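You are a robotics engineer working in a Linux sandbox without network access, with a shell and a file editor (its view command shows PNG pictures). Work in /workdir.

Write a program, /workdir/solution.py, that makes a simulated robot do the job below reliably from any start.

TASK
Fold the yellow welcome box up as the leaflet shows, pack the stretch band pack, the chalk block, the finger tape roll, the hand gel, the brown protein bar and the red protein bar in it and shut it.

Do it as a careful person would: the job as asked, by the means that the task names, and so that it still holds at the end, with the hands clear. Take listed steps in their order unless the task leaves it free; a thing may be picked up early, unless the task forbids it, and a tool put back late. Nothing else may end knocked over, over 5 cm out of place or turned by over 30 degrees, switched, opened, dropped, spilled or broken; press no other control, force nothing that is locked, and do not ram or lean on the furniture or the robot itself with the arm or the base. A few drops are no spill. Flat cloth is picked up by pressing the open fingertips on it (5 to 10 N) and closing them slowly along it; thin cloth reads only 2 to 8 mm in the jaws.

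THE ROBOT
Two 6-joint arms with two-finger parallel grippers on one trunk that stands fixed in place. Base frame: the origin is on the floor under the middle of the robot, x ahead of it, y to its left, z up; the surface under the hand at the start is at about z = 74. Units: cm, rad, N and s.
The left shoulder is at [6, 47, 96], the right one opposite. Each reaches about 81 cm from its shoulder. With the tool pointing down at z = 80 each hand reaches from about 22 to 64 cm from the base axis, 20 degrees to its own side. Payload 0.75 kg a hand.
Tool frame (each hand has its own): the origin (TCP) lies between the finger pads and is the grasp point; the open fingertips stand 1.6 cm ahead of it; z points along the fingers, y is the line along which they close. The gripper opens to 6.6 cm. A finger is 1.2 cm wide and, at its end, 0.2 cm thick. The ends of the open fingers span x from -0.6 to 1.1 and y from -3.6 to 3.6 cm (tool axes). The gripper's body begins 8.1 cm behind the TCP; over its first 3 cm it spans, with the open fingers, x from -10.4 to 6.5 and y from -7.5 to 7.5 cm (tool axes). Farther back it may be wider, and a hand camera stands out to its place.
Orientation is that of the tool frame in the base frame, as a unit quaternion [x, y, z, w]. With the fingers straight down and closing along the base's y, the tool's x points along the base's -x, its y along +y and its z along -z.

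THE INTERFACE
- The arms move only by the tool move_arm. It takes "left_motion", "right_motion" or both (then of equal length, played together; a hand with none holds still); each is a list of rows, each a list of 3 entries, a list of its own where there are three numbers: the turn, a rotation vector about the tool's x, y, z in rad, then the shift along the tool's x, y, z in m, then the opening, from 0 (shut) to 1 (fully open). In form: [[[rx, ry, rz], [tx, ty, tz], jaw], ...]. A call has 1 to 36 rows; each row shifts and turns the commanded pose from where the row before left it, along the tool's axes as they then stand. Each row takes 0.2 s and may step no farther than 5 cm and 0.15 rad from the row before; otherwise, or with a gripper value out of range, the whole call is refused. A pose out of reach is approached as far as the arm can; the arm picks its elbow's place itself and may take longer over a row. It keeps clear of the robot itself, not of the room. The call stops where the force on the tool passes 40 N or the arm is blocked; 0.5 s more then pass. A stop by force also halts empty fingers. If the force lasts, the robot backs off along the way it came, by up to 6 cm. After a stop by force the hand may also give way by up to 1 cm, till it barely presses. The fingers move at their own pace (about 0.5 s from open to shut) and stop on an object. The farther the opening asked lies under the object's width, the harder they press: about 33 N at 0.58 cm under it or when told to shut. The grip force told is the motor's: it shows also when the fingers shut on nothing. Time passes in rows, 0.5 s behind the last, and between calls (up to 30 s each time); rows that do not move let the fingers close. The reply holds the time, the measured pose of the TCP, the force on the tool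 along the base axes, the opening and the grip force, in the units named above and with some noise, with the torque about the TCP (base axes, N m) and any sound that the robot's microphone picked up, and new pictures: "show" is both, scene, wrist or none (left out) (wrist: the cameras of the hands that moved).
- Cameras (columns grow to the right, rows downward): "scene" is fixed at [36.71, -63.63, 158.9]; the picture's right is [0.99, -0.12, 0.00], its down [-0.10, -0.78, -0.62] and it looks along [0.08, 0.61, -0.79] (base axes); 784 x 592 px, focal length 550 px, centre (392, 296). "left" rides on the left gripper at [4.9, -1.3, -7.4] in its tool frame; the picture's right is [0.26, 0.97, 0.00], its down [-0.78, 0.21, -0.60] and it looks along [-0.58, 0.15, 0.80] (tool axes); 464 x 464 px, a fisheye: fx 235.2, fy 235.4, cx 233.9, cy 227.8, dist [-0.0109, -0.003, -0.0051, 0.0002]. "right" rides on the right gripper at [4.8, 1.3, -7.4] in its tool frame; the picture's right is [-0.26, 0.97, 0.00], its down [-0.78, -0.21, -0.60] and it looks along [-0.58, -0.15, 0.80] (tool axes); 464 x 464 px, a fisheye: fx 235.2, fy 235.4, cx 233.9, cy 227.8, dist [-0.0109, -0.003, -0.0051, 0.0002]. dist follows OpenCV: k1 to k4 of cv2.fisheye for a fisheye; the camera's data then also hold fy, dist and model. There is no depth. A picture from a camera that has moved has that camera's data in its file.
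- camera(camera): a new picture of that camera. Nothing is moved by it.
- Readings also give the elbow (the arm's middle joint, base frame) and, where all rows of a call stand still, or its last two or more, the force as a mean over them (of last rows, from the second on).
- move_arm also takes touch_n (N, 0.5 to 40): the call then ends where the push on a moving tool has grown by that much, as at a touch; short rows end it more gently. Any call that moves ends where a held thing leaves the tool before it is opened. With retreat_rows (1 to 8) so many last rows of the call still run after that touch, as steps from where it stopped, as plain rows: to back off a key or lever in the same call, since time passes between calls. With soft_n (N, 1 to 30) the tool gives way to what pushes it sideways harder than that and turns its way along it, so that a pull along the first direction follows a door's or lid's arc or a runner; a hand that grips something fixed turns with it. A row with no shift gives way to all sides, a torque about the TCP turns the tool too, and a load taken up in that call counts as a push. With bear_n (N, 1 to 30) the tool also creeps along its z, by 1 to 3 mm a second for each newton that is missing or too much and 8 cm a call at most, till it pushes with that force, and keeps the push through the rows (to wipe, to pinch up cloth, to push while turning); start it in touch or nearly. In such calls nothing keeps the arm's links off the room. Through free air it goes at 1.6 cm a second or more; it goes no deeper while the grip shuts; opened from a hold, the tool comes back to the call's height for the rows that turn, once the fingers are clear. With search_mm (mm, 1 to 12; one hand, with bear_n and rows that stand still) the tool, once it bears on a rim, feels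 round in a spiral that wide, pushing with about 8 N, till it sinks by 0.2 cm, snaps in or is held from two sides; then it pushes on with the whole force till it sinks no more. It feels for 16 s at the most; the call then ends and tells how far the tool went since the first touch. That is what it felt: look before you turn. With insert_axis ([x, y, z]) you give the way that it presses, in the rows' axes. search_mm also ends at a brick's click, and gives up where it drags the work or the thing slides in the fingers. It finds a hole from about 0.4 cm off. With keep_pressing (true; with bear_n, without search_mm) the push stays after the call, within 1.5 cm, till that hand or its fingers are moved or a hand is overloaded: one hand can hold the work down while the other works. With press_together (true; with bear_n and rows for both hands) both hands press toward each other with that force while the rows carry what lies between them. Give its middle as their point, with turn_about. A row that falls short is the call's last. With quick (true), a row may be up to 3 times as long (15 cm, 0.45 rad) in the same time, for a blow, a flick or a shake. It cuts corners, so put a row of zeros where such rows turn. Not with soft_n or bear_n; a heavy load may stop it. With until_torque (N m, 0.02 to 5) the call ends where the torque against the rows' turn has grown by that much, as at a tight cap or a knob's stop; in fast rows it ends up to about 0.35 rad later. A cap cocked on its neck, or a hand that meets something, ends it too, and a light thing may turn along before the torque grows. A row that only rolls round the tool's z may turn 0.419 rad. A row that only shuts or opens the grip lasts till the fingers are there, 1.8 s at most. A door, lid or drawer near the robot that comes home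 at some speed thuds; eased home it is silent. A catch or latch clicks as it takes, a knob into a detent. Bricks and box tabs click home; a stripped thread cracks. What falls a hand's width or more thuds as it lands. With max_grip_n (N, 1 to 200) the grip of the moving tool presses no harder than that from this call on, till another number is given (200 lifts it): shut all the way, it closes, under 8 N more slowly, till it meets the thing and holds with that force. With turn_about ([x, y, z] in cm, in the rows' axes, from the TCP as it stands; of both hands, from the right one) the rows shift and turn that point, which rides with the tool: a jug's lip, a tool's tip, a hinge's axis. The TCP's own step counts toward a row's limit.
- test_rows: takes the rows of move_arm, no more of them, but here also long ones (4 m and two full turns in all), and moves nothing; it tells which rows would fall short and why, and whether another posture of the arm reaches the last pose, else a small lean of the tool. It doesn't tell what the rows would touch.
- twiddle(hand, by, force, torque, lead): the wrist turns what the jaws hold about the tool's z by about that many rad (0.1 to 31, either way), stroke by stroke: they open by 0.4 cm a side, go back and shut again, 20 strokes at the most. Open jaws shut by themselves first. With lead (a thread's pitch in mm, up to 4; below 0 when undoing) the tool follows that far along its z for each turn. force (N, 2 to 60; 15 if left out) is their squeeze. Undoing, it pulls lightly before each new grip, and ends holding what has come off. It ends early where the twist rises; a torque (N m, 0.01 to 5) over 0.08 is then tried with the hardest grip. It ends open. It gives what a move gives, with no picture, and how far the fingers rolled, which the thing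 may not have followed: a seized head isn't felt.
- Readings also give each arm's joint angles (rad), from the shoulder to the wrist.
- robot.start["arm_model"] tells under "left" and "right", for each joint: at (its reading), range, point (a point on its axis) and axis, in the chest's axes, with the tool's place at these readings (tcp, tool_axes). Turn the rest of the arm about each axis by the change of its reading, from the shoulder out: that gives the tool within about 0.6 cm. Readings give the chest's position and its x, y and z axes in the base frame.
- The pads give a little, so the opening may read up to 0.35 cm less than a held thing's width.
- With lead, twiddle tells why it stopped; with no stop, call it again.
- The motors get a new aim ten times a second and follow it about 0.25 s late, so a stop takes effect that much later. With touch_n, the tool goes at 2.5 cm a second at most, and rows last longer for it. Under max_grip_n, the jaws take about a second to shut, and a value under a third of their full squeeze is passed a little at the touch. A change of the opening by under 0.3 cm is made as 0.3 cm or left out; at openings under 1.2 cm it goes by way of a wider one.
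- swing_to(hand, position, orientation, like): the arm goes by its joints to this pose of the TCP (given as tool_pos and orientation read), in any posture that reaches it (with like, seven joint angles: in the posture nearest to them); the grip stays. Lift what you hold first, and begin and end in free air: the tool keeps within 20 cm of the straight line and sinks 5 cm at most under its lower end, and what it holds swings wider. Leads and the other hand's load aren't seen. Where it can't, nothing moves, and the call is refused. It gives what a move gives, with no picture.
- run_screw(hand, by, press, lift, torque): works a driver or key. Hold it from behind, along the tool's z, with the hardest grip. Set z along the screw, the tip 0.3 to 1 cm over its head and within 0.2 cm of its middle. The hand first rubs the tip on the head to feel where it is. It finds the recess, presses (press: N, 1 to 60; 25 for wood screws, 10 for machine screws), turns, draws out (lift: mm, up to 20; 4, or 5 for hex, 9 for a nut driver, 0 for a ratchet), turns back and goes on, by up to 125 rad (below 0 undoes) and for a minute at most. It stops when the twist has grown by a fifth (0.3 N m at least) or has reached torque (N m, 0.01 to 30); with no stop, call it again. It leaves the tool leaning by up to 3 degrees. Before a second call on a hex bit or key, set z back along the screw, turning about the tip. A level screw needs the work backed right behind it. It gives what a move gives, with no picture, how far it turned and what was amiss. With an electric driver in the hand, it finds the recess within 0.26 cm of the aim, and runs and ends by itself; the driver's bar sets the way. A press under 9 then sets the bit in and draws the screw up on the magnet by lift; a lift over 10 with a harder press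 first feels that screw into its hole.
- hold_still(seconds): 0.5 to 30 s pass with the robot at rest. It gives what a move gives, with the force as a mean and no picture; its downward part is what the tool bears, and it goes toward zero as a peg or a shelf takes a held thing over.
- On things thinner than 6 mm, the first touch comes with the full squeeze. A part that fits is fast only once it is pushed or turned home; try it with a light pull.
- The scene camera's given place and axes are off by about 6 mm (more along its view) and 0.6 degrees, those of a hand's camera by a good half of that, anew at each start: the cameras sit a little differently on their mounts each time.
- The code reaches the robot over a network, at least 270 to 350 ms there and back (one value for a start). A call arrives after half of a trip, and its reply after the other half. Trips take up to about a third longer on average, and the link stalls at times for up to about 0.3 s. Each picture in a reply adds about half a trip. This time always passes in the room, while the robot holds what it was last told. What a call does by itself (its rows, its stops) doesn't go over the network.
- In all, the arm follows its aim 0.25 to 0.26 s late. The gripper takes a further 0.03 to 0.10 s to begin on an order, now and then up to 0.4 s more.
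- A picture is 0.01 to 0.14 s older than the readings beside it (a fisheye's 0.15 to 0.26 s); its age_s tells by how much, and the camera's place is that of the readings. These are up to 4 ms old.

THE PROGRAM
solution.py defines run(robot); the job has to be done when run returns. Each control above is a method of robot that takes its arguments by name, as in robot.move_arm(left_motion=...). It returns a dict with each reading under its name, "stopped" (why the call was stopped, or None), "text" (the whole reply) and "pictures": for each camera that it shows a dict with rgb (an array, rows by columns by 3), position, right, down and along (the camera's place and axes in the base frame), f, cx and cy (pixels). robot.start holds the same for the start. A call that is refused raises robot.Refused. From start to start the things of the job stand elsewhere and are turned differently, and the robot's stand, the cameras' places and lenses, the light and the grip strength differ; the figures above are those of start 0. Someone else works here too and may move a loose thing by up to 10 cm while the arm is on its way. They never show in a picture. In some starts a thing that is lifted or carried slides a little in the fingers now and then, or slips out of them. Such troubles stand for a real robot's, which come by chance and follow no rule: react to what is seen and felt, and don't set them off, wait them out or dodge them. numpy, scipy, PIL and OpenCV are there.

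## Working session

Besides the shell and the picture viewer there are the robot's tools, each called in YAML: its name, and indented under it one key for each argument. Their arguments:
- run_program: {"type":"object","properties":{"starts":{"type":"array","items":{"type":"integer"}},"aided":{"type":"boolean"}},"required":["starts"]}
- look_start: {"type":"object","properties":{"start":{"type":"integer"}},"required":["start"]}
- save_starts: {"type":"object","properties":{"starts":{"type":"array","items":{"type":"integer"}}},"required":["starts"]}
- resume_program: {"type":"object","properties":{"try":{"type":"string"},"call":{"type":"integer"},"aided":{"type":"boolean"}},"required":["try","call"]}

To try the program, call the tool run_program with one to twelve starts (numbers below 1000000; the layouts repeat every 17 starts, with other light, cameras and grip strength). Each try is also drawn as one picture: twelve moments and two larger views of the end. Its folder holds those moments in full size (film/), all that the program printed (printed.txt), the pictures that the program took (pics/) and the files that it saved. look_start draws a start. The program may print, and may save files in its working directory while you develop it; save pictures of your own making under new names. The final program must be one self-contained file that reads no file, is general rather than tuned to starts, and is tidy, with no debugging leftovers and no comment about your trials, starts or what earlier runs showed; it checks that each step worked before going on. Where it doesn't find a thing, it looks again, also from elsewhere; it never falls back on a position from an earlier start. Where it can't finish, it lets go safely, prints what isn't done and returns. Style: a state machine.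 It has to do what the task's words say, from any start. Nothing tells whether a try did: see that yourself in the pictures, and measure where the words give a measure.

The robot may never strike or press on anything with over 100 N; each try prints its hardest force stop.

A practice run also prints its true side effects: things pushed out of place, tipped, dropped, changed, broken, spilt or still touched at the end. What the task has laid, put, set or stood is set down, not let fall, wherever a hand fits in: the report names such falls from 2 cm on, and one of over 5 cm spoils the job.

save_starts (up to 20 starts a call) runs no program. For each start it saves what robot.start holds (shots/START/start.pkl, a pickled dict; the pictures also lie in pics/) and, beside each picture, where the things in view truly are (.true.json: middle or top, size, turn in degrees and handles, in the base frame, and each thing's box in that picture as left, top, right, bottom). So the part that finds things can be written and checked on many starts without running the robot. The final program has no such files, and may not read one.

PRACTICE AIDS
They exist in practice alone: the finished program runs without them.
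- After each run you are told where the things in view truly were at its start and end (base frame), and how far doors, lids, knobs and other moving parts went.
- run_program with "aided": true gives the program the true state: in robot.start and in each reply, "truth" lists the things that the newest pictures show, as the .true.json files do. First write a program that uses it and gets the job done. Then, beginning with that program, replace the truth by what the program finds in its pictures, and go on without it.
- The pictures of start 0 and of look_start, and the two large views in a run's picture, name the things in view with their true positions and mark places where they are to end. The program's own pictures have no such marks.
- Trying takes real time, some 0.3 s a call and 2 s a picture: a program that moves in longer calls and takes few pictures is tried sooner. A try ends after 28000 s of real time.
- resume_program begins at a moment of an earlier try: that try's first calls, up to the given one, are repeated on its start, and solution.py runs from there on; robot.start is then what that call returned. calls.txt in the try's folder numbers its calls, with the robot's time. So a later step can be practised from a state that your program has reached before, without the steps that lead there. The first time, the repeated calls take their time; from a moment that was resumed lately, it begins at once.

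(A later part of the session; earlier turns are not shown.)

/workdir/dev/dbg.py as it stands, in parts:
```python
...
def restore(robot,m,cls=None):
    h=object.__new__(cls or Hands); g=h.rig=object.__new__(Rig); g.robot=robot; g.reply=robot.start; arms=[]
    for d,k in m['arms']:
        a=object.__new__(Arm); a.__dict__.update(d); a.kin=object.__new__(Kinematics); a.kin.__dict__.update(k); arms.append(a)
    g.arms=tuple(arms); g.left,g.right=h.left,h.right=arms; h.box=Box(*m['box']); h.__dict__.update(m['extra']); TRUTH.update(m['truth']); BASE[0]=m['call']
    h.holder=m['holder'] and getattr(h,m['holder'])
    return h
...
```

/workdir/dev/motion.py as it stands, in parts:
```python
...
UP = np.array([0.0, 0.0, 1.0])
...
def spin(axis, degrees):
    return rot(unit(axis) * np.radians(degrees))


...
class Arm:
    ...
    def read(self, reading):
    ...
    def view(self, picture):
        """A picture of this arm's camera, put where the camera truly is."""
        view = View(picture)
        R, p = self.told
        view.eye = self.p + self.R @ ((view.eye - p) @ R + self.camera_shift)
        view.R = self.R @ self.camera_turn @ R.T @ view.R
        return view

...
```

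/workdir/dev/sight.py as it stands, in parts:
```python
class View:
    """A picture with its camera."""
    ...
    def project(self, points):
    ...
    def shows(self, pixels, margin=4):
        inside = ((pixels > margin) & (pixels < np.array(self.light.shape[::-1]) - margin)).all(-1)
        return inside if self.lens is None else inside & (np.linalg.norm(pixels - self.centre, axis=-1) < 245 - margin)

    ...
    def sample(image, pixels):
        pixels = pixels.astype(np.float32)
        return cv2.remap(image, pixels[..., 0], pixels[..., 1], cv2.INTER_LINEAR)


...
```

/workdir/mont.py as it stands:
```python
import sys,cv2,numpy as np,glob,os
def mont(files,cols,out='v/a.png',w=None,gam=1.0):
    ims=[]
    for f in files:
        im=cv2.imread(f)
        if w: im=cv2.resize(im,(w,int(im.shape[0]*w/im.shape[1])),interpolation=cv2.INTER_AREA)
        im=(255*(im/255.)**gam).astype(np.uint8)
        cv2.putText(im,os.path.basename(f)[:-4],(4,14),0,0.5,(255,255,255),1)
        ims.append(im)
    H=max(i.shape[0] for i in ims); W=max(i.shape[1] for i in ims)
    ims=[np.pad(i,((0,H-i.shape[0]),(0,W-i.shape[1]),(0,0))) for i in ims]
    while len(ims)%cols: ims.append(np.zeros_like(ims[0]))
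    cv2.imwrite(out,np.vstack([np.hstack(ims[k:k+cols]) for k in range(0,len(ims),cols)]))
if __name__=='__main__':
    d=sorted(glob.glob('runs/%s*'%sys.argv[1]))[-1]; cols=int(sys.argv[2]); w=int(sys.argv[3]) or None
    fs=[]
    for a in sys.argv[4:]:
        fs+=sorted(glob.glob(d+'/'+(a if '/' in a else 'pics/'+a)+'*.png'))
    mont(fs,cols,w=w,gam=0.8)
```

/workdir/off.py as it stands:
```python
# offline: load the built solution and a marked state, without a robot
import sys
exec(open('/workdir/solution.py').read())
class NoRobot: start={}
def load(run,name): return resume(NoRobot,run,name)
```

run_program:
  starts: [18,20,22,24,28,31]
  aided: true

```text
start 18: the program ran to its end; ended at 83 s after 30 calls; force stops 0; side effects: none; picture: runs/055_start18/film.png
truly, at the start (base frame, cm): yellow welcome box middle [39.5, -3.4, 74.1], turned -168.0 degrees; stretch band pack middle [46.1, 37.8, 75.0], turned -4.0 degrees; yellow welcome box inside top [39.6, -3.6, 74.3], turned -168.0 degrees; chalk block middle [45.5, 25.7, 75.1], turned -115.0 degrees; finger tape roll middle [57.6, 28.9, 75.2], turned -113.0 degrees; hand gel middle [54.5, 21.0, 75.0], turned 3.0 degrees; brown protein bar middle [34.0, 22.1, 74.9], turned 14.0 degrees; red protein bar middle [34.3, 32.2, 74.9], turned -16.0 degrees; yellow welcome box right side middle [26.4, -6.3, 74.1], turned to 0.0 degrees (shut 90.0, open 0.0); yellow welcome box back wall middle [42.0, -14.6, 74.1], turned to -0.0 degrees (shut 90.0, open 0.0); yellow welcome box front wall middle [37.1, 7.8, 74.1], turned to -0.0 degrees (shut 90.0, open 0.0); yellow welcome box right back ear middle [28.8, -17.3, 74.1], turned to 0.0 degrees (shut 90.0, open 0.0); yellow welcome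 box right front ear middle [24.0, 4.7, 74.1], turned to -0.0 degrees (shut 90.0, open 0.0); yellow welcome box wall top middle [36.5, 10.8, 74.1], turned to -0.0 degrees (shut 90.0, open 0.0); yellow welcome box left side middle [52.6, -0.6, 74.1], turned to 0.0 degrees (shut 90.0, open 0.0); yellow welcome box inner wall middle [35.8, 13.7, 74.1], turned to -0.0 degrees (shut 90.0, open 0.0)
truly, at the end (base frame, cm): yellow welcome box middle [39.5, -3.4, 74.1], turned -168.0 degrees; stretch band pack middle [46.1, 37.8, 75.0], turned -4.0 degrees; yellow welcome box inside top [39.6, -3.6, 74.3], turned -168.0 degrees; chalk block middle [45.5, 25.7, 75.1], turned -115.0 degrees; finger tape roll middle [57.6, 28.9, 75.2], turned -113.0 degrees; hand gel middle [54.5, 21.0, 75.0], turned 3.0 degrees; brown protein bar middle [34.0, 22.1, 74.9], turned 14.0 degrees; red protein bar middle [34.3, 32.2, 74.9], turned -16.0 degrees; yellow welcome box right lid wing middle [32.3, -28.2, 74.1], turned to 0.0 degrees (shut 90.0, open 0.0); yellow welcome box lid middle [44.3, -25.2, 74.1], turned to 0.0 degrees (shut 90.0, open 0.0); yellow welcome box lid flap middle [46.5, -35.4, 74.1], turned to 0.0 degrees (shut 90.0, open 0.0); yellow welcome box right back ear middle [28.8, -17.3, 74.1], turned to 0.0 degrees (shut 90.0, open 0.0); yellow welcome box back wall middle [42.0, -14.6, 74.1], turned to -0.0 degrees (shut 90.0, open 0.0); dumbbell bar middle [36.5, 52.0, 76.1], turned 89.0 degrees; yellow welcome box left lid wing middle [56.4, -22.9, 74.1], turned to 0.0 degrees (shut 90.0, open 0.0); yellow welcome box right side middle [26.4, -6.3, 74.1], turned to 0.0 degrees (shut 90.0, open 0.0)
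truly, parts that move: yellow welcome box right side turns from 90 (shut) to 0 (open) degrees: 0 at the start, 0 to 0 on the way, 0 at the end; yellow welcome box back wall turns from 90 (shut) to 0 (open) degrees: -0 at the start, -0 to -0 on the way, -0 at the end; yellow welcome box front wall turns from 90 (shut) to 0 (open) degrees: -0 at the start, -0 to -0 on the way, -0 at the end; yellow welcome box right back ear turns from 90 (shut) to 0 (open) degrees: 0 at the start, 0 to 0 on the way, 0 at the end; yellow welcome box right front ear turns from 90 (shut) to 0 (open) degrees: -0 at the start, -0 to -0 on the way, -0 at the end; yellow welcome box wall top turns from 90 (shut) to 0 (open) degrees: -0 at the start, -0 to -0 on the way, -0 at the end; yellow welcome box left side turns from 90 (shut) to 0 (open) degrees: 0 at the start, 0 to 0 on the way, 0 at the end; yellow welcome box inner wall turns from 90 (shut) to 0 (open) degrees: -0 at the start, -0 to -0 on the way, -0 at the end
MARK end #30

start 20: the program ran to its end; ended at 79 s after 30 calls; force stops 0; side effects: none; picture: runs/055_start20/film.png
truly, at the start (base frame, cm): yellow welcome box middle [48.1, -2.6, 74.1], turned -173.0 degrees; stretch band pack middle [48.2, 34.0, 75.0], turned -4.0 degrees; yellow welcome box inside top [48.2, -2.8, 74.3], turned -173.0 degrees; chalk block middle [46.3, 25.7, 75.1], turned -90.0 degrees; finger tape roll middle [58.4, 33.1, 75.2], turned -111.0 degrees; hand gel middle [54.7, 25.3, 75.0], turned 11.0 degrees; brown protein bar middle [35.7, 26.8, 74.9], turned 11.0 degrees; red protein bar middle [36.2, 33.7, 74.9], turned -3.0 degrees; yellow welcome box right front ear middle [33.4, 6.9, 74.1], turned to -0.0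 degrees (shut 90.0, open 0.0); yellow welcome box right side middle [34.8, -4.3, 74.1], turned to 0.0 degrees (shut 90.0, open 0.0); yellow welcome box right back ear middle [36.3, -15.5, 74.1], turned to 0.0 degrees (shut 90.0, open 0.0); yellow welcome box front wall middle [46.7, 8.7, 74.1], turned to -0.0 degrees (shut 90.0, open 0.0); yellow welcome box wall top middle [46.3, 11.8, 74.1], turned to -0.0 degrees (shut 90.0, open 0.0); yellow welcome box inner wall middle [45.9, 14.8, 74.1], turned to -0.0 degrees (shut 90.0, open 0.0); yellow welcome box back wall middle [49.6, -13.9, 74.1], turned to -0.0 degrees (shut 90.0, open 0.0); dumbbell bar middle [36.5, 52.0, 76.1], turned 89.0 degrees
truly, at the end (base frame, cm): yellow welcome box middle [48.1, -2.6, 74.1], turned -173.0 degrees; stretch band pack middle [48.2, 34.0, 75.0], turned -4.0 degrees; yellow welcome box inside top [48.2, -2.8, 74.3], turned -173.0 degrees; chalk block middle [46.3, 25.7, 75.1], turned -90.0 degrees; finger tape roll middle [58.4, 33.1, 75.2], turned -111.0 degrees; hand gel middle [54.7, 25.3, 75.0], turned 11.0 degrees; brown protein bar middle [35.7, 26.8, 74.9], turned 11.0 degrees; red protein bar middle [36.2, 33.7, 74.9], turned -3.0 degrees; yellow welcome box right lid wing middle [38.7, -26.6, 74.1], turned to 0.0 degrees (shut 90.0, open 0.0); yellow welcome box right back ear middle [36.3, -15.5, 74.1], turned to 0.0 degrees (shut 90.0, open 0.0); yellow welcome box lid middle [50.9, -24.8, 74.1], turned to 0.0 degrees (shut 90.0, open 0.0); yellow welcome box lid flap middle [52.3, -35.1, 74.1], turned to 0.0 degrees (shut 90.0, open 0.0); dumbbell bar middle [36.5, 52.0, 76.1], turned 89.0 degrees; yellow welcome box back wall middle [49.6, -13.9, 74.1], turned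 to -0.0 degrees (shut 90.0, open 0.0); yellow welcome box right side middle [34.8, -4.3, 74.1], turned to 0.0 degrees (shut 90.0, open 0.0); star collar middle [45.5, 46.0, 74.9], turned -56.0 degrees
truly, parts that move: yellow welcome box right front ear turns from 90 (shut) to 0 (open) degrees: -0 at the start, -0 to -0 on the way, -0 at the end; yellow welcome box right side turns from 90 (shut) to 0 (open) degrees: 0 at the start, 0 to 0 on the way, 0 at the end; yellow welcome box right back ear turns from 90 (shut) to 0 (open) degrees: 0 at the start, 0 to 0 on the way, 0 at the end; yellow welcome box front wall turns from 90 (shut) to 0 (open) degrees: -0 at the start, -0 to -0 on the way, -0 at the end; yellow welcome box wall top turns from 90 (shut) to 0 (open) degrees: -0 at the start, -0 to -0 on the way, -0 at the end; yellow welcome box inner wall turns from 90 (shut) to 0 (open) degrees: -0 at the start, -0 to -0 on the way, -0 at the end; yellow welcome box back wall turns from 90 (shut) to 0 (open) degrees: -0 at the start, -0 to -0 on the way, -0 at the end; yellow welcome box right lid wing turns from 90 (shut) to 0 (open) degrees: 0 at the start, 0 to 0 on the way, 0 at the end
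MARK end #30

start 22: the program ran to its end; ended at 84 s after 30 calls; force stops 0; side effects: none; picture: runs/055_start22/film.png
truly, at the start (base frame, cm): yellow welcome box middle [40.0, -4.3, 74.1], turned 168.0 degrees; stretch band pack middle [46.5, 35.3, 75.0], turned 10.0 degrees; yellow welcome box inside top [39.9, -4.4, 74.3], turned 168.0 degrees; chalk block middle [46.5, 26.7, 75.1], turned -87.0 degrees; finger tape roll middle [61.1, 31.6, 75.2], turned -87.0 degrees; hand gel middle [58.2, 21.5, 75.0], turned -4.0 degrees; brown protein bar middle [35.2, 24.2, 74.9], turned 15.0 degrees; red protein bar middle [34.9, 33.4, 74.9], turned 27.0 degrees; yellow welcome box right side middle [26.8, -1.6, 74.1], turned to 0.0 degrees (shut 90.0, open 0.0); yellow welcome box right front ear middle [29.1, 9.4, 74.1], turned to -0.0 degrees (shut 90.0, open 0.0); yellow welcome box right back ear middle [24.6, -12.6, 74.1], turned to 0.0 degrees (shut 90.0, open 0.0); yellow welcome box front wall middle [42.3, 6.9, 74.1], turned to -0.0 degrees (shut 90.0, open 0.0); yellow welcome box wall top middle [42.9, 10.0, 74.1], turned to -0.0 degrees (shut 90.0, open 0.0); yellow welcome box inner wall middle [43.5, 12.9, 74.1], turned to -0.0 degrees (shut 90.0, open 0.0); yellow welcome box back wall middle [37.7, -15.5, 74.1], turned to -0.0 degrees (shut 90.0, open 0.0); medium green plate middle [56.5, 44.9, 79.6], turned 0.0 degrees
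truly, at the end (base frame, cm): yellow welcome box middle [40.0, -4.3, 74.1], turned 168.0 degrees; stretch band pack middle [46.5, 35.3, 75.0], turned 10.0 degrees; yellow welcome box inside top [39.9, -4.4, 74.3], turned 168.0 degrees; chalk block middle [46.5, 26.7, 75.1], turned -87.0 degrees; finger tape roll middle [61.1, 31.6, 75.2], turned -87.0 degrees; hand gel middle [58.2, 21.5, 75.0], turned -4.0 degrees; brown protein bar middle [35.2, 24.2, 74.9], turned 15.0 degrees; yellow welcome box lid flap middle [33.4, -36.4, 74.1], turned to 0.0 degrees (shut 90.0, open 0.0); yellow welcome box lid middle [35.5, -26.1, 74.1], turned to 0.0 degrees (shut 90.0, open 0.0); yellow welcome box right lid wing middle [23.4, -24.0, 74.1], turned to 0.0 degrees (shut 90.0, open 0.0); yellow welcome box left lid wing middle [47.6, -28.9, 74.1], turned to 0.0 degrees (shut 90.0, open 0.0); yellow welcome box back wall middle [37.7, -15.5, 74.1], turned to -0.0 degrees (shut 90.0, open 0.0); yellow welcome box right back ear middle [24.6, -12.6, 74.1], turned to 0.0 degrees (shut 90.0, open 0.0); dumbbell bar middle [36.5, 52.0, 76.1], turned 89.0 degrees; yellow welcome box left back ear middle [50.9, -18.0, 74.1], turned to 0.0 degrees (shut 90.0, open 0.0); star collar middle [45.5, 46.0, 74.9], turned -56.0 degrees
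truly, parts that move: yellow welcome box right side turns from 90 (shut) to 0 (open) degrees: 0 at the start, 0 to 0 on the way, 0 at the end; yellow welcome box right front ear turns from 90 (shut) to 0 (open) degrees: -0 at the start, -0 to -0 on the way, -0 at the end; yellow welcome box right back ear turns from 90 (shut) to 0 (open) degrees: 0 at the start, 0 to 0 on the way, 0 at the end; yellow welcome box front wall turns from 90 (shut) to 0 (open) degrees: -0 at the start, -0 to -0 on the way, -0 at the end; yellow welcome box wall top turns from 90 (shut) to 0 (open) degrees: -0 at the start, -0 to -0 on the way, -0 at the end; yellow welcome box inner wall turns from 90 (shut) to 0 (open) degrees: -0 at the start, -0 to -0 on the way, -0 at the end; yellow welcome box back wall turns from 90 (shut) to 0 (open) degrees: -0 at the start, -0 to -0 on the way, -0 at the end; yellow welcome box lid flap turns from 90 (shut) to 0 (open) degrees: 0 at the start, 0 to 0 on the way, 0 at the end
MARK end #30

start 24: the program crashed; ended at 36 s after 14 calls; force stops 0; side effects: none; picture: runs/055_start24/film.png
truly, at the start (base frame, cm): yellow welcome box middle [43.3, -2.3, 74.1], turned -161.0 degrees; stretch band pack middle [45.7, 35.3, 75.0], turned -3.0 degrees; yellow welcome box inside top [43.4, -2.5, 74.3], turned -161.0 degrees; chalk block middle [46.3, 26.9, 75.1], turned -69.0 degrees; finger tape roll middle [57.0, 33.7, 75.2], turned -85.0 degrees; hand gel middle [55.7, 24.5, 75.0], turned -15.0 degrees; brown protein bar middle [32.2, 24.2, 74.9], turned -3.0 degrees; red protein bar middle [33.2, 32.2, 74.9], turned 8.0 degrees; yellow welcome box right front ear middle [27.0, 3.9, 74.1], turned to -0.0 degrees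 (shut 90.0, open 0.0); star collar middle [45.5, 46.0, 74.9], turned -56.0 degrees; yellow welcome box right side middle [30.7, -6.7, 74.1], turned to 0.0 degrees (shut 90.0, open 0.0); dumbbell bar middle [36.5, 52.0, 76.1], turned 89.0 degrees; small yellow plate middle [56.5, 40.5, 78.6], turned 0.0 degrees; medium green plate middle [56.5, 44.9, 79.6], turned 0.0 degrees; yellow welcome box inner wall middle [37.6, 14.3, 74.1], turned to -0.0 degrees (shut 90.0, open 0.0); yellow welcome box front wall middle [39.6, 8.5, 74.1], turned to -0.0 degrees (shut 90.0, open 0.0)
truly, at the end (base frame, cm): yellow welcome box middle [43.3, -2.3, 74.1], turned -161.0 degrees; stretch band pack middle [45.7, 35.3, 75.0], turned -3.0 degrees; chalk block middle [46.3, 26.9, 75.1], turned -69.0 degrees; finger tape roll middle [57.0, 33.7, 75.2], turned -85.0 degrees; hand gel middle [55.7, 24.5, 75.0], turned -15.0 degrees; brown protein bar middle [32.2, 24.2, 74.9], turned -3.0 degrees; red protein bar middle [33.2, 32.2, 74.9], turned 8.0 degrees; yellow welcome box left back ear middle [59.7, -8.5, 74.1], turned to 0.0 degrees (shut 90.0, open 0.0); yellow welcome box left side middle [56.0, 2.1, 74.1], turned to 0.0 degrees (shut 90.0, open 0.0); yellow welcome box back wall middle [47.1, -13.1, 74.1], turned to -0.0 degrees (shut 90.0, open 0.0); yellow welcome box right lid wing middle [39.1, -27.8, 74.1], turned to 0.0 degrees (shut 90.0, open 0.0); yellow welcome box left lid wing middle [62.4, -19.7, 74.1], turned to 0.0 degrees (shut 90.0, open 0.0); yellow welcome box right back ear middle [34.4, -17.3, 74.1], turned to 0.0 degrees (shut 90.0, open 0.0); yellow welcome box lid middle [50.7, -23.4, 74.1], turned to 0.0 degrees (shut 90.0, open 0.0); yellow welcome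 box left front ear middle [52.3, 12.7, 74.1], turned to -0.0 degrees (shut 90.0, open 0.0); yellow welcome box front wall middle [39.6, 8.5, 74.1], turned to -0.0 degrees (shut 90.0, open 0.0)
truly, parts that move: yellow welcome box right front ear turns from 90 (shut) to 0 (open) degrees: -0 at the start, -0 to -0 on the way, -0 at the end; yellow welcome box right side turns from 90 (shut) to 0 (open) degrees: 0 at the start, 0 to 0 on the way, 0 at the end; yellow welcome box inner wall turns from 90 (shut) to 0 (open) degrees: -0 at the start, -0 to -0 on the way, -0 at the end; yellow welcome box front wall turns from 90 (shut) to 0 (open) degrees: -0 at the start, -0 to -0 on the way, -0 at the end; yellow welcome box right lid wing turns from 90 (shut) to 0 (open) degrees: 0 at the start, 0 to 0 on the way, 0 at the end; yellow welcome box right back ear turns from 90 (shut) to 0 (open) degrees: 0 at the start, 0 to 0 on the way, 0 at the end; yellow welcome box lid turns from 90 (shut) to 0 (open) degrees: 0 at the start, 0 to 0 on the way, 0 at the end; yellow welcome box lid flap turns from 90 (shut) to 0 (open) degrees: 0 at the start, 0 to 0 on the way, 0 at the end
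#14 far as the arm can: row 4 (row 4: joint 2, 3 at its end (1 is at the shoulder); short by 1.2 cm and 0.017 rad)
Traceback (most recent call last):
  File "solution.py", line 1211, in run
    h.calibrate()
    ~~~~~~~~~~~^^
  File "solution.py", line 810, in calibrate
    self.park(self.other(arm))
    ~~~~~~~~~^^^^^^^^^^^^^^^^^
  File "solution.py", line 805, in park
    self.travel(arm, Pose(tool_axes(-UP, x=-level(p - arm.kin.shoulder)), p, FULL_OPENING))
    ~~~~~~~~~~~^^^^^^^^^^^^^^^^^^^^^^^^^^^^^^^^^^^^^^^^^^^^^^^^^^^^^^^^^^^^^^^^^^^^^^^^^^^^
  File "solution.py", line 800, in travel
    self.go(arm, *way, turn=0.14)
    ~~~~~~~^^^^^^^^^^^^^^^^^^^^^^
  File "solution.py", line 776, in go
    self.move({arm: way}, **options)
    ~~~~~~~~~^^^^^^^^^^^^^^^^^^^^^^^
  File "solution.py", line 773, in move
    raise Setback('an arm was stopped')
<run_path>.Setback: an arm was stopped

start 28: the program ran to its end; ended at 76 s after 30 calls; force stops 0; side effects: none; picture: runs/055_start28/film.png
truly, at the start (base frame, cm): yellow welcome box middle [41.0, -3.5, 74.1], turned 167.0 degrees; stretch band pack middle [49.1, 32.9, 75.0], turned 14.0 degrees; yellow welcome box inside top [41.0, -3.7, 74.3], turned 167.0 degrees; chalk block middle [47.5, 22.2, 75.1], turned -65.0 degrees; finger tape roll middle [59.7, 35.1, 75.2], turned -83.0 degrees; hand gel middle [57.9, 25.6, 75.0], turned 10.0 degrees; brown protein bar middle [33.8, 22.7, 74.9], turned 10.0 degrees; red protein bar middle [34.6, 33.3, 74.9], turned 13.0 degrees; yellow welcome box right side middle [28.0, -0.4, 74.1], turned to 0.0 degrees (shut 90.0, open 0.0); yellow welcome box right front ear middle [30.6, 10.6, 74.1], turned to -0.0 degrees (shut 90.0, open 0.0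); yellow welcome box right back ear middle [25.4, -11.3, 74.1], turned to 0.0 degrees (shut 90.0, open 0.0); star collar middle [45.5, 46.0, 74.9], turned -56.0 degrees; small yellow plate middle [56.5, 40.5, 78.6], turned 0.0 degrees; medium green plate middle [56.5, 44.9, 79.6], turned 0.0 degrees; dumbbell bar middle [36.5, 52.0, 76.1], turned 89.0 degrees; yellow welcome box front wall middle [43.7, 7.6, 74.1], turned to -0.0 degrees (shut 90.0, open 0.0)
truly, at the end (base frame, cm): yellow welcome box middle [41.0, -3.5, 74.1], turned 167.0 degrees; stretch band pack middle [49.1, 32.9, 75.0], turned 14.0 degrees; yellow welcome box inside top [41.0, -3.7, 74.3], turned 167.0 degrees; chalk block middle [47.5, 22.2, 75.1], turned -65.0 degrees; finger tape roll middle [59.7, 35.1, 75.2], turned -83.0 degrees; hand gel middle [57.9, 25.6, 75.0], turned 10.0 degrees; brown protein bar middle [33.8, 22.7, 74.9], turned 10.0 degrees; red protein bar middle [34.6, 33.3, 74.9], turned 13.0 degrees; yellow welcome box lid flap middle [33.4, -35.4, 74.1], turned to 0.0 degrees (shut 90.0, open 0.0); yellow welcome box lid middle [35.8, -25.2, 74.1], turned to 0.0 degrees (shut 90.0, open 0.0); yellow welcome box right lid wing middle [23.7, -22.7, 74.1], turned to 0.0 degrees (shut 90.0, open 0.0); yellow welcome box left lid wing middle [47.8, -28.4, 74.1], turned to 0.0 degrees (shut 90.0, open 0.0); yellow welcome box back wall middle [38.4, -14.6, 74.1], turned to -0.0 degrees (shut 90.0, open 0.0); yellow welcome box right back ear middle [25.4, -11.3, 74.1], turned to 0.0 degrees (shut 90.0, open 0.0); dumbbell bar middle [36.5, 52.0, 76.1], turned 89.0 degrees; yellow welcome box left back ear middle [51.4, -17.6, 74.1], turned to 0.0 degrees (shut 90.0, open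 0.0)
truly, parts that move: yellow welcome box right side turns from 90 (shut) to 0 (open) degrees: 0 at the start, 0 to 0 on the way, 0 at the end; yellow welcome box right front ear turns from 90 (shut) to 0 (open) degrees: -0 at the start, -0 to -0 on the way, -0 at the end; yellow welcome box right back ear turns from 90 (shut) to 0 (open) degrees: 0 at the start, 0 to 0 on the way, 0 at the end; yellow welcome box front wall turns from 90 (shut) to 0 (open) degrees: -0 at the start, -0 to -0 on the way, -0 at the end; yellow welcome box lid flap turns from 90 (shut) to 0 (open) degrees: 0 at the start, 0 to 0 on the way, 0 at the end; yellow welcome box lid turns from 90 (shut) to 0 (open) degrees: 0 at the start, 0 to 0 on the way, 0 at the end; yellow welcome box right lid wing turns from 90 (shut) to 0 (open) degrees: 0 at the start, 0 to 0 on the way, 0 at the end; yellow welcome box left lid wing turns from 90 (shut) to 0 (open) degrees: 0 at the start, 0 to 0 on the way, 0 at the end
MARK end #30

start 31: the program ran to its end; ended at 87 s after 30 calls; force stops 0; side effects: none; picture: runs/055_start31/film.png
truly, at the start (base frame, cm): yellow welcome box middle [44.4, -2.9, 74.1], turned -168.0 degrees; stretch band pack middle [45.8, 32.7, 75.0], turned -11.0 degrees; yellow welcome box inside top [44.4, -3.0, 74.3], turned -168.0 degrees; chalk block middle [45.2, 23.0, 75.1], turned -72.0 degrees; finger tape roll middle [58.2, 30.2, 75.2], turned -73.0 degrees; hand gel middle [61.4, 20.6, 75.0], turned -16.0 degrees; brown protein bar middle [33.4, 24.6, 74.9], turned 20.0 degrees; red protein bar middle [33.3, 34.0, 74.9], turned 11.0 degrees; dumbbell bar middle [36.5, 52.0, 76.1], turned 89.0 degrees; star collar middle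 [45.5, 46.0, 74.9], turned -56.0 degrees; medium green plate middle [56.5, 44.9, 79.6], turned 0.0 degrees; large red plate middle [56.5, 49.3, 80.3], turned 0.0 degrees; yellow welcome box right side middle [31.2, -5.7, 74.1], turned to 0.0 degrees (shut 90.0, open 0.0); small yellow plate middle [56.5, 40.5, 78.6], turned 0.0 degrees; star collar middle [45.5, 57.0, 74.9], turned -90.0 degrees; large red plate middle [56.5, 53.7, 80.3], turned 0.0 degrees
truly, at the end (base frame, cm): yellow welcome box middle [44.4, -2.9, 74.1], turned -168.0 degrees; stretch band pack middle [45.8, 32.7, 75.0], turned -11.0 degrees; yellow welcome box inside top [44.4, -3.0, 74.3], turned -168.0 degrees; chalk block middle [45.2, 23.0, 75.1], turned -72.0 degrees; finger tape roll middle [58.2, 30.2, 75.2], turned -73.0 degrees; hand gel middle [61.4, 20.6, 75.0], turned -16.0 degrees; brown protein bar middle [33.4, 24.6, 74.9], turned 20.0 degrees; red protein bar middle [33.3, 34.0, 74.9], turned 11.0 degrees; yellow welcome box right lid wing middle [37.0, -27.6, 74.1], turned to 0.0 degrees (shut 90.0, open 0.0); yellow welcome box right back ear middle [33.6, -16.7, 74.1], turned to 0.0 degrees (shut 90.0, open 0.0); yellow welcome box lid middle [49.0, -24.7, 74.1], turned to 0.0 degrees (shut 90.0, open 0.0); yellow welcome box lid flap middle [51.2, -34.9, 74.1], turned to 0.0 degrees (shut 90.0, open 0.0); dumbbell bar middle [36.5, 52.0, 76.1], turned 89.0 degrees; yellow welcome box back wall middle [46.7, -14.0, 74.1], turned to -0.0 degrees (shut 90.0, open 0.0); yellow welcome box right side middle [31.2, -5.7, 74.1], turned to 0.0 degrees (shut 90.0, open 0.0); star collar middle [45.5, 46.0, 74.9], turned -56.0 degrees
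truly, parts that move: yellow welcome box right side turns from 90 (shut) to 0 (open) degrees: 0 at the start, 0 to 0 on the way, 0 at the end; yellow welcome box right lid wing turns from 90 (shut) to 0 (open) degrees: 0 at the start, 0 to 0 on the way, 0 at the end; yellow welcome box right back ear turns from 90 (shut) to 0 (open) degrees: 0 at the start, 0 to 0 on the way, 0 at the end; yellow welcome box lid turns from 90 (shut) to 0 (open) degrees: 0 at the start, 0 to 0 on the way, 0 at the end; yellow welcome box back wall turns from 90 (shut) to 0 (open) degrees: -0 at the start, -0 to -0 on the way, -0 at the end; yellow welcome box front wall turns from 90 (shut) to 0 (open) degrees: -0 at the start, -0 to -0 on the way, -0 at the end; yellow welcome box left side turns from 90 (shut) to 0 (open) degrees: 0 at the start, 0 to 0 on the way, 0 at the end; yellow welcome box wall top turns from 90 (shut) to 0 (open) degrees: -0 at the start, -0 to -0 on the way, -0 at the end
MARK end #30
```

```bash
cd /workdir && python3 - <<'E'
import glob,sys
from mont import mont
fs=[]
for s in (18,22,28):
    fs+=sorted(glob.glob(f'runs/055_start{s}/pics/*_left.png'))[-3:]
mont(fs,3,gam=1.0)
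E
```

```text
(no output)
```

View /workdir/v/a.png

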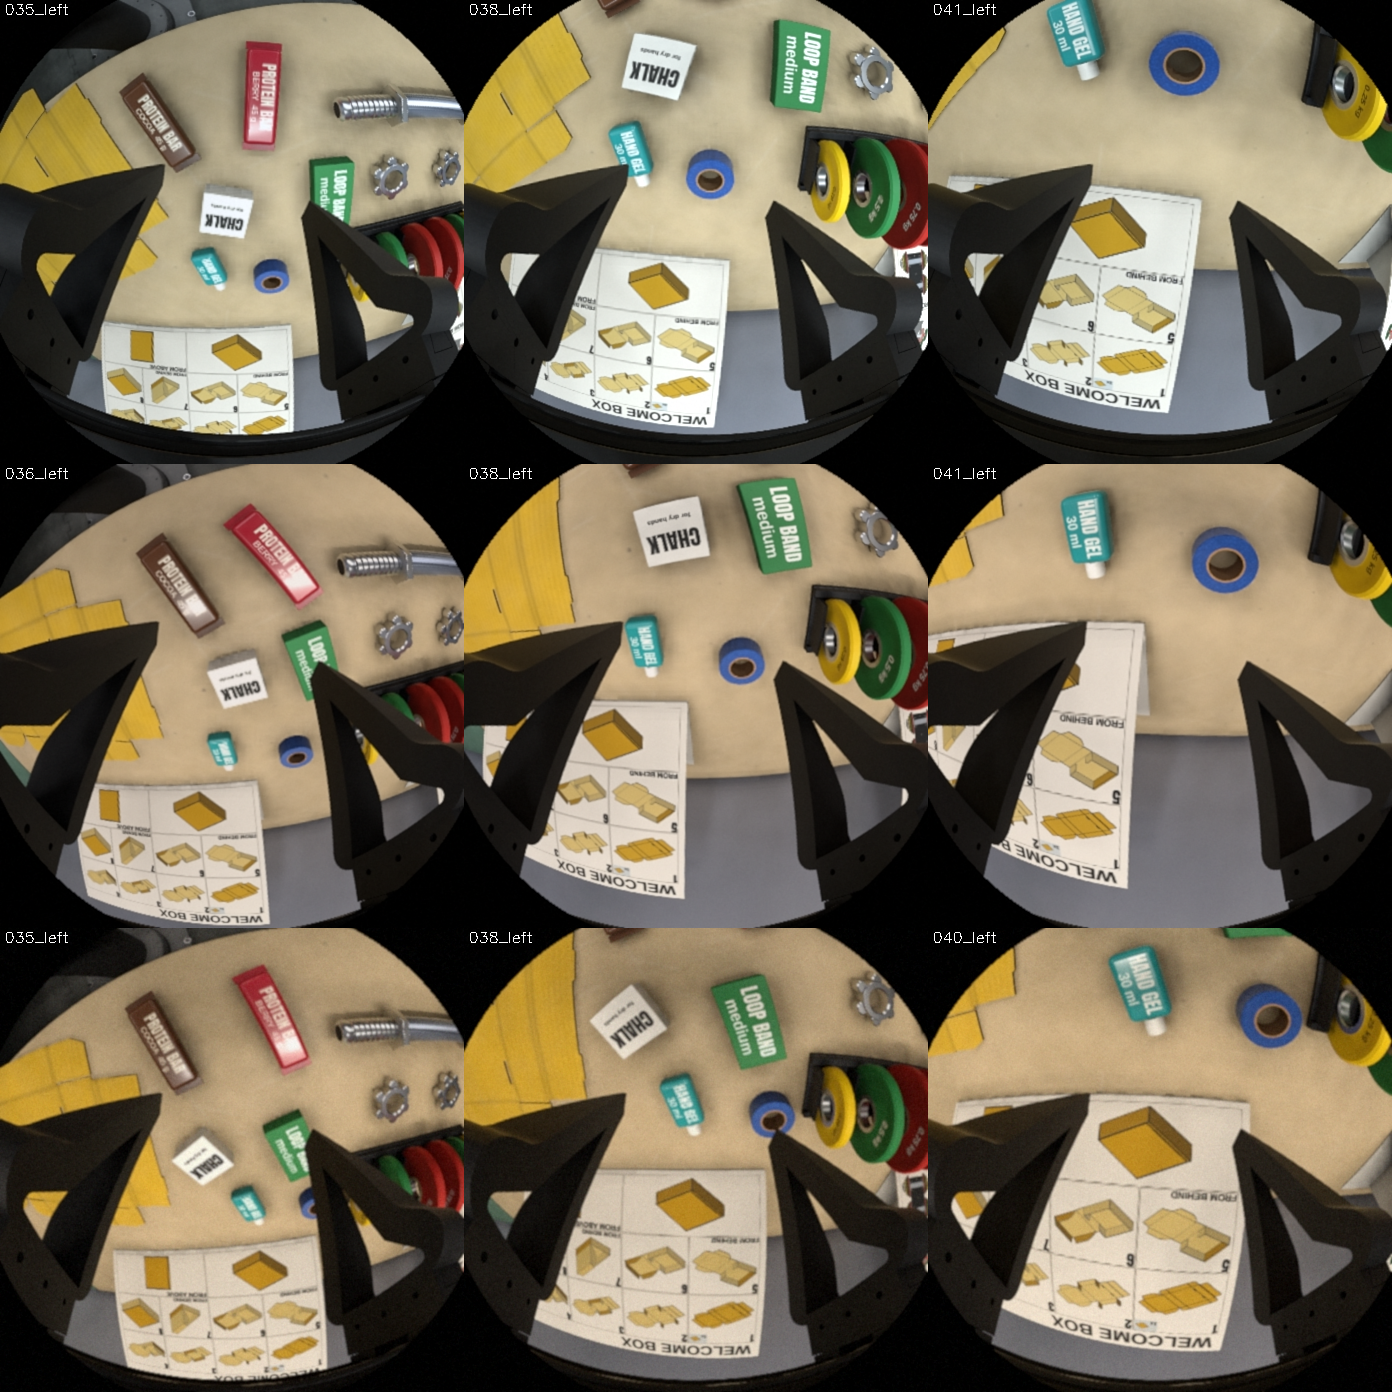

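```bash
cd /workdir && cat > it0.py <<'E'
exec(open('/workdir/off.py').read())
import glob
def runs(pat='055_start*'):
    for d in sorted(glob.glob('/workdir/runs/'+pat)):
        log=pickle.load(open(d+'/log.pkl','rb')); M=pickle.load(open(d+'/marks.pkl','rb'))
        if 'end' not in M: continue
        h=restore(NoRobot,M['end']); T={}
        for e in log: T.update({t['name']:t for t in e.get('truth',[])})
        views=[]
        for e in log:
            if 'left' in e.get('pictures',{}) and 'cal' in e:
                h.left.read(e); views.append(h.left.view(e['pictures']['left']))
        yield d[-7:],h,T,views,View(log[-1]['pictures']['scene'])
NAMES=['stretch band pack','chalk block','finger tape roll','hand gel','brown protein bar','red protein bar']
E
cat > t2.py <<'E'
exec(open('/workdir/it0.py').read())
ims=[]
for d,h,T,views,scene in runs():
    v=views[-3]; lg=np.log(cv2.GaussianBlur(v.rgb.astype(np.float32),(0,0),0.8)+4)
    g=np.stack(np.meshgrid(np.arange(28,62),np.arange(18,38),[74.]),-1).reshape(1,-1,3)
    px=v.project(g); ref=np.median(v.sample(lg,px)[0][v.shows(px)[0]],0)
    print(d,'table',np.exp(ref))
    row=[]
    for n in NAMES:
        t=T[n]; L,W,H=t['size']; R=spin(UP,t['yaw'])
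        v=min(views[-3:],key=lambda v:np.linalg.norm(v.eye[:2]-t['centre'][:2]+[3,0])); lg=np.log(cv2.GaussianBlur(v.rgb.astype(np.float32),(0,0),0.8)+4)
        g=np.stack(np.meshgrid(np.linspace(-7,7,210),np.linspace(4.5,-4.5,135),[0]),-1)[:,:,0]; P=g@R.T+[*t['centre'][:2],74+H]
        im=v.sample(v.rgb,v.project(P)).copy(); cv2.rectangle(im,(int(104.5-L*7.5),int(67-W*7.5)),(int(104.5+L*7.5),int(67+W*7.5)),(255,0,255),1); row.append(im)
        c=v.sample(lg,v.project(P))[(abs(g[...,0])<L*.42)&(abs(g[...,1])<W*.42)]-ref
        print('  %-18s'%n,'r-g',np.percentile(c[:,0]-c[:,1],[15,50,85]),'b-g',np.percentile(c[:,2]-c[:,1],[15,50,85]),'g',np.percentile(c[:,1],[15,50,85]))
    ims.append(np.hstack(row))
cv2.imwrite('v/a.png',np.vstack(ims)[...,::-1])
E
python3 t2.py
```

```text
start18 table [168.91 161.91 138.05]
  stretch band pack  r-g [-0.77 -0.4  -0.14] b-g [-0.28 -0.05  0.12] g [-0.05  0.12  0.39]
  chalk block        r-g [-0.09 -0.08 -0.08] b-g [0.15 0.15 0.16] g [-0.31  0.37  0.41]
  finger tape roll   r-g [-0.64 -0.19  0.12] b-g [-0.1   0.48  0.79] g [-1.13 -0.69 -0.42]
  hand gel           r-g [-1.02 -0.37 -0.1 ] b-g [0.15 0.17 0.18] g [-0.13  0.07  0.3 ]
  brown protein bar  r-g [-0.01  0.11  0.25] b-g [-0.1   0.03  0.09] g [-0.87 -0.45  0.1 ]
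  red protein bar    r-g [0.08 0.35 0.97] b-g [0.15 0.2  0.34] g [-1.06 -0.22  0.23]
start20 table [139.15 126.67 105.02]
  stretch band pack  r-g [-0.81 -0.41 -0.18] b-g [-0.25 -0.02  0.13] g [-0.03  0.18  0.49]
  chalk block        r-g [-0.1  -0.1  -0.09] b-g [0.17 0.18 0.18] g [-0.27  0.47  0.51]
  finger tape roll   r-g [-0.65 -0.26  0.13] b-g [-0.09  0.57  0.83] g [-0.95 -0.58 -0.38]
  hand gel           r-g [-0.86 -0.28 -0.09] b-g [0.18 0.2  0.22] g [-0.22  0.23  0.49]
  brown protein bar  r-g [-0.05  0.05  0.26] b-g [-0.05  0.11  0.15] g [-0.91 -0.27  0.28]
  red protein bar    r-g [0.06 0.38 0.95] b-g [0.18 0.24 0.38] g [-0.96 -0.19  0.35]
start22 table [174.56 154.23 124.18]
  stretch band pack  r-g [-0.7  -0.38 -0.17] b-g [-0.23 -0.02  0.13] g [-0.14  0.04  0.34]
  chalk block        r-g [-0.1  -0.09 -0.09] b-g [0.17 0.17 0.18] g [-0.41  0.28  0.33]
  finger tape roll   r-g [-0.58 -0.23  0.16] b-g [-0.13  0.55  0.78] g [-0.94 -0.57 -0.38]
  hand gel           r-g [-1.02 -0.4  -0.17] b-g [0.18 0.19 0.2 ] g [-0.05  0.12  0.34]
  brown protein bar  r-g [-0.05  0.03  0.26] b-g [-0.07  0.1   0.16] g [-0.93 -0.21  0.21]
  red protein bar    r-g [0.02 0.28 0.9 ] b-g [0.18 0.21 0.34] g [-1.02 -0.14  0.3 ]
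start28 table [173.23 152.13 118.19]
  stretch band pack  r-g [-0.72 -0.39 -0.18] b-g [-0.26 -0.03  0.13] g [-0.26 -0.02  0.25]
  chalk block        r-g [-0.09 -0.08 -0.07] b-g [0.17 0.17 0.18] g [-0.32  0.25  0.34]
  finger tape roll   r-g [-0.55 -0.19  0.2 ] b-g [-0.18  0.54  0.79] g [-1.15 -0.66 -0.46]
  hand gel           r-g [-0.71 -0.28 -0.1 ] b-g [0.13 0.19 0.2 ] g [-0.14  0.08  0.27]
  brown protein bar  r-g [-0.02  0.07  0.22] b-g [-0.08  0.07  0.13] g [-0.8  -0.32  0.1 ]
  red protein bar    r-g [0.04 0.3  0.98] b-g [0.17 0.22 0.32] g [-1.14 -0.18  0.26]
start31 table [194.46 180.37 153.3 ]
  stretch band pack  r-g [-0.71 -0.38 -0.18] b-g [-0.23 -0.02  0.12] g [-0.21 -0.03  0.25]
  chalk block        r-g [-0.1  -0.09 -0.09] b-g [0.16 0.16 0.17] g [-0.31  0.27  0.32]
  finger tape roll   r-g [-0.61 -0.22  0.1 ] b-g [-0.07  0.54  0.79] g [-0.95 -0.74 -0.49]
  hand gel           r-g [-1.04 -0.43 -0.17] b-g [0.16 0.18 0.19] g [-0.05  0.1   0.3 ]
  brown protein bar  r-g [-0.05  0.03  0.23] b-g [-0.07  0.08  0.15] g [-0.86 -0.24  0.21]
  red protein bar    r-g [0.03 0.31 1.03] b-g [0.16 0.2  0.37] g [-1.15 -0.2   0.23]
```

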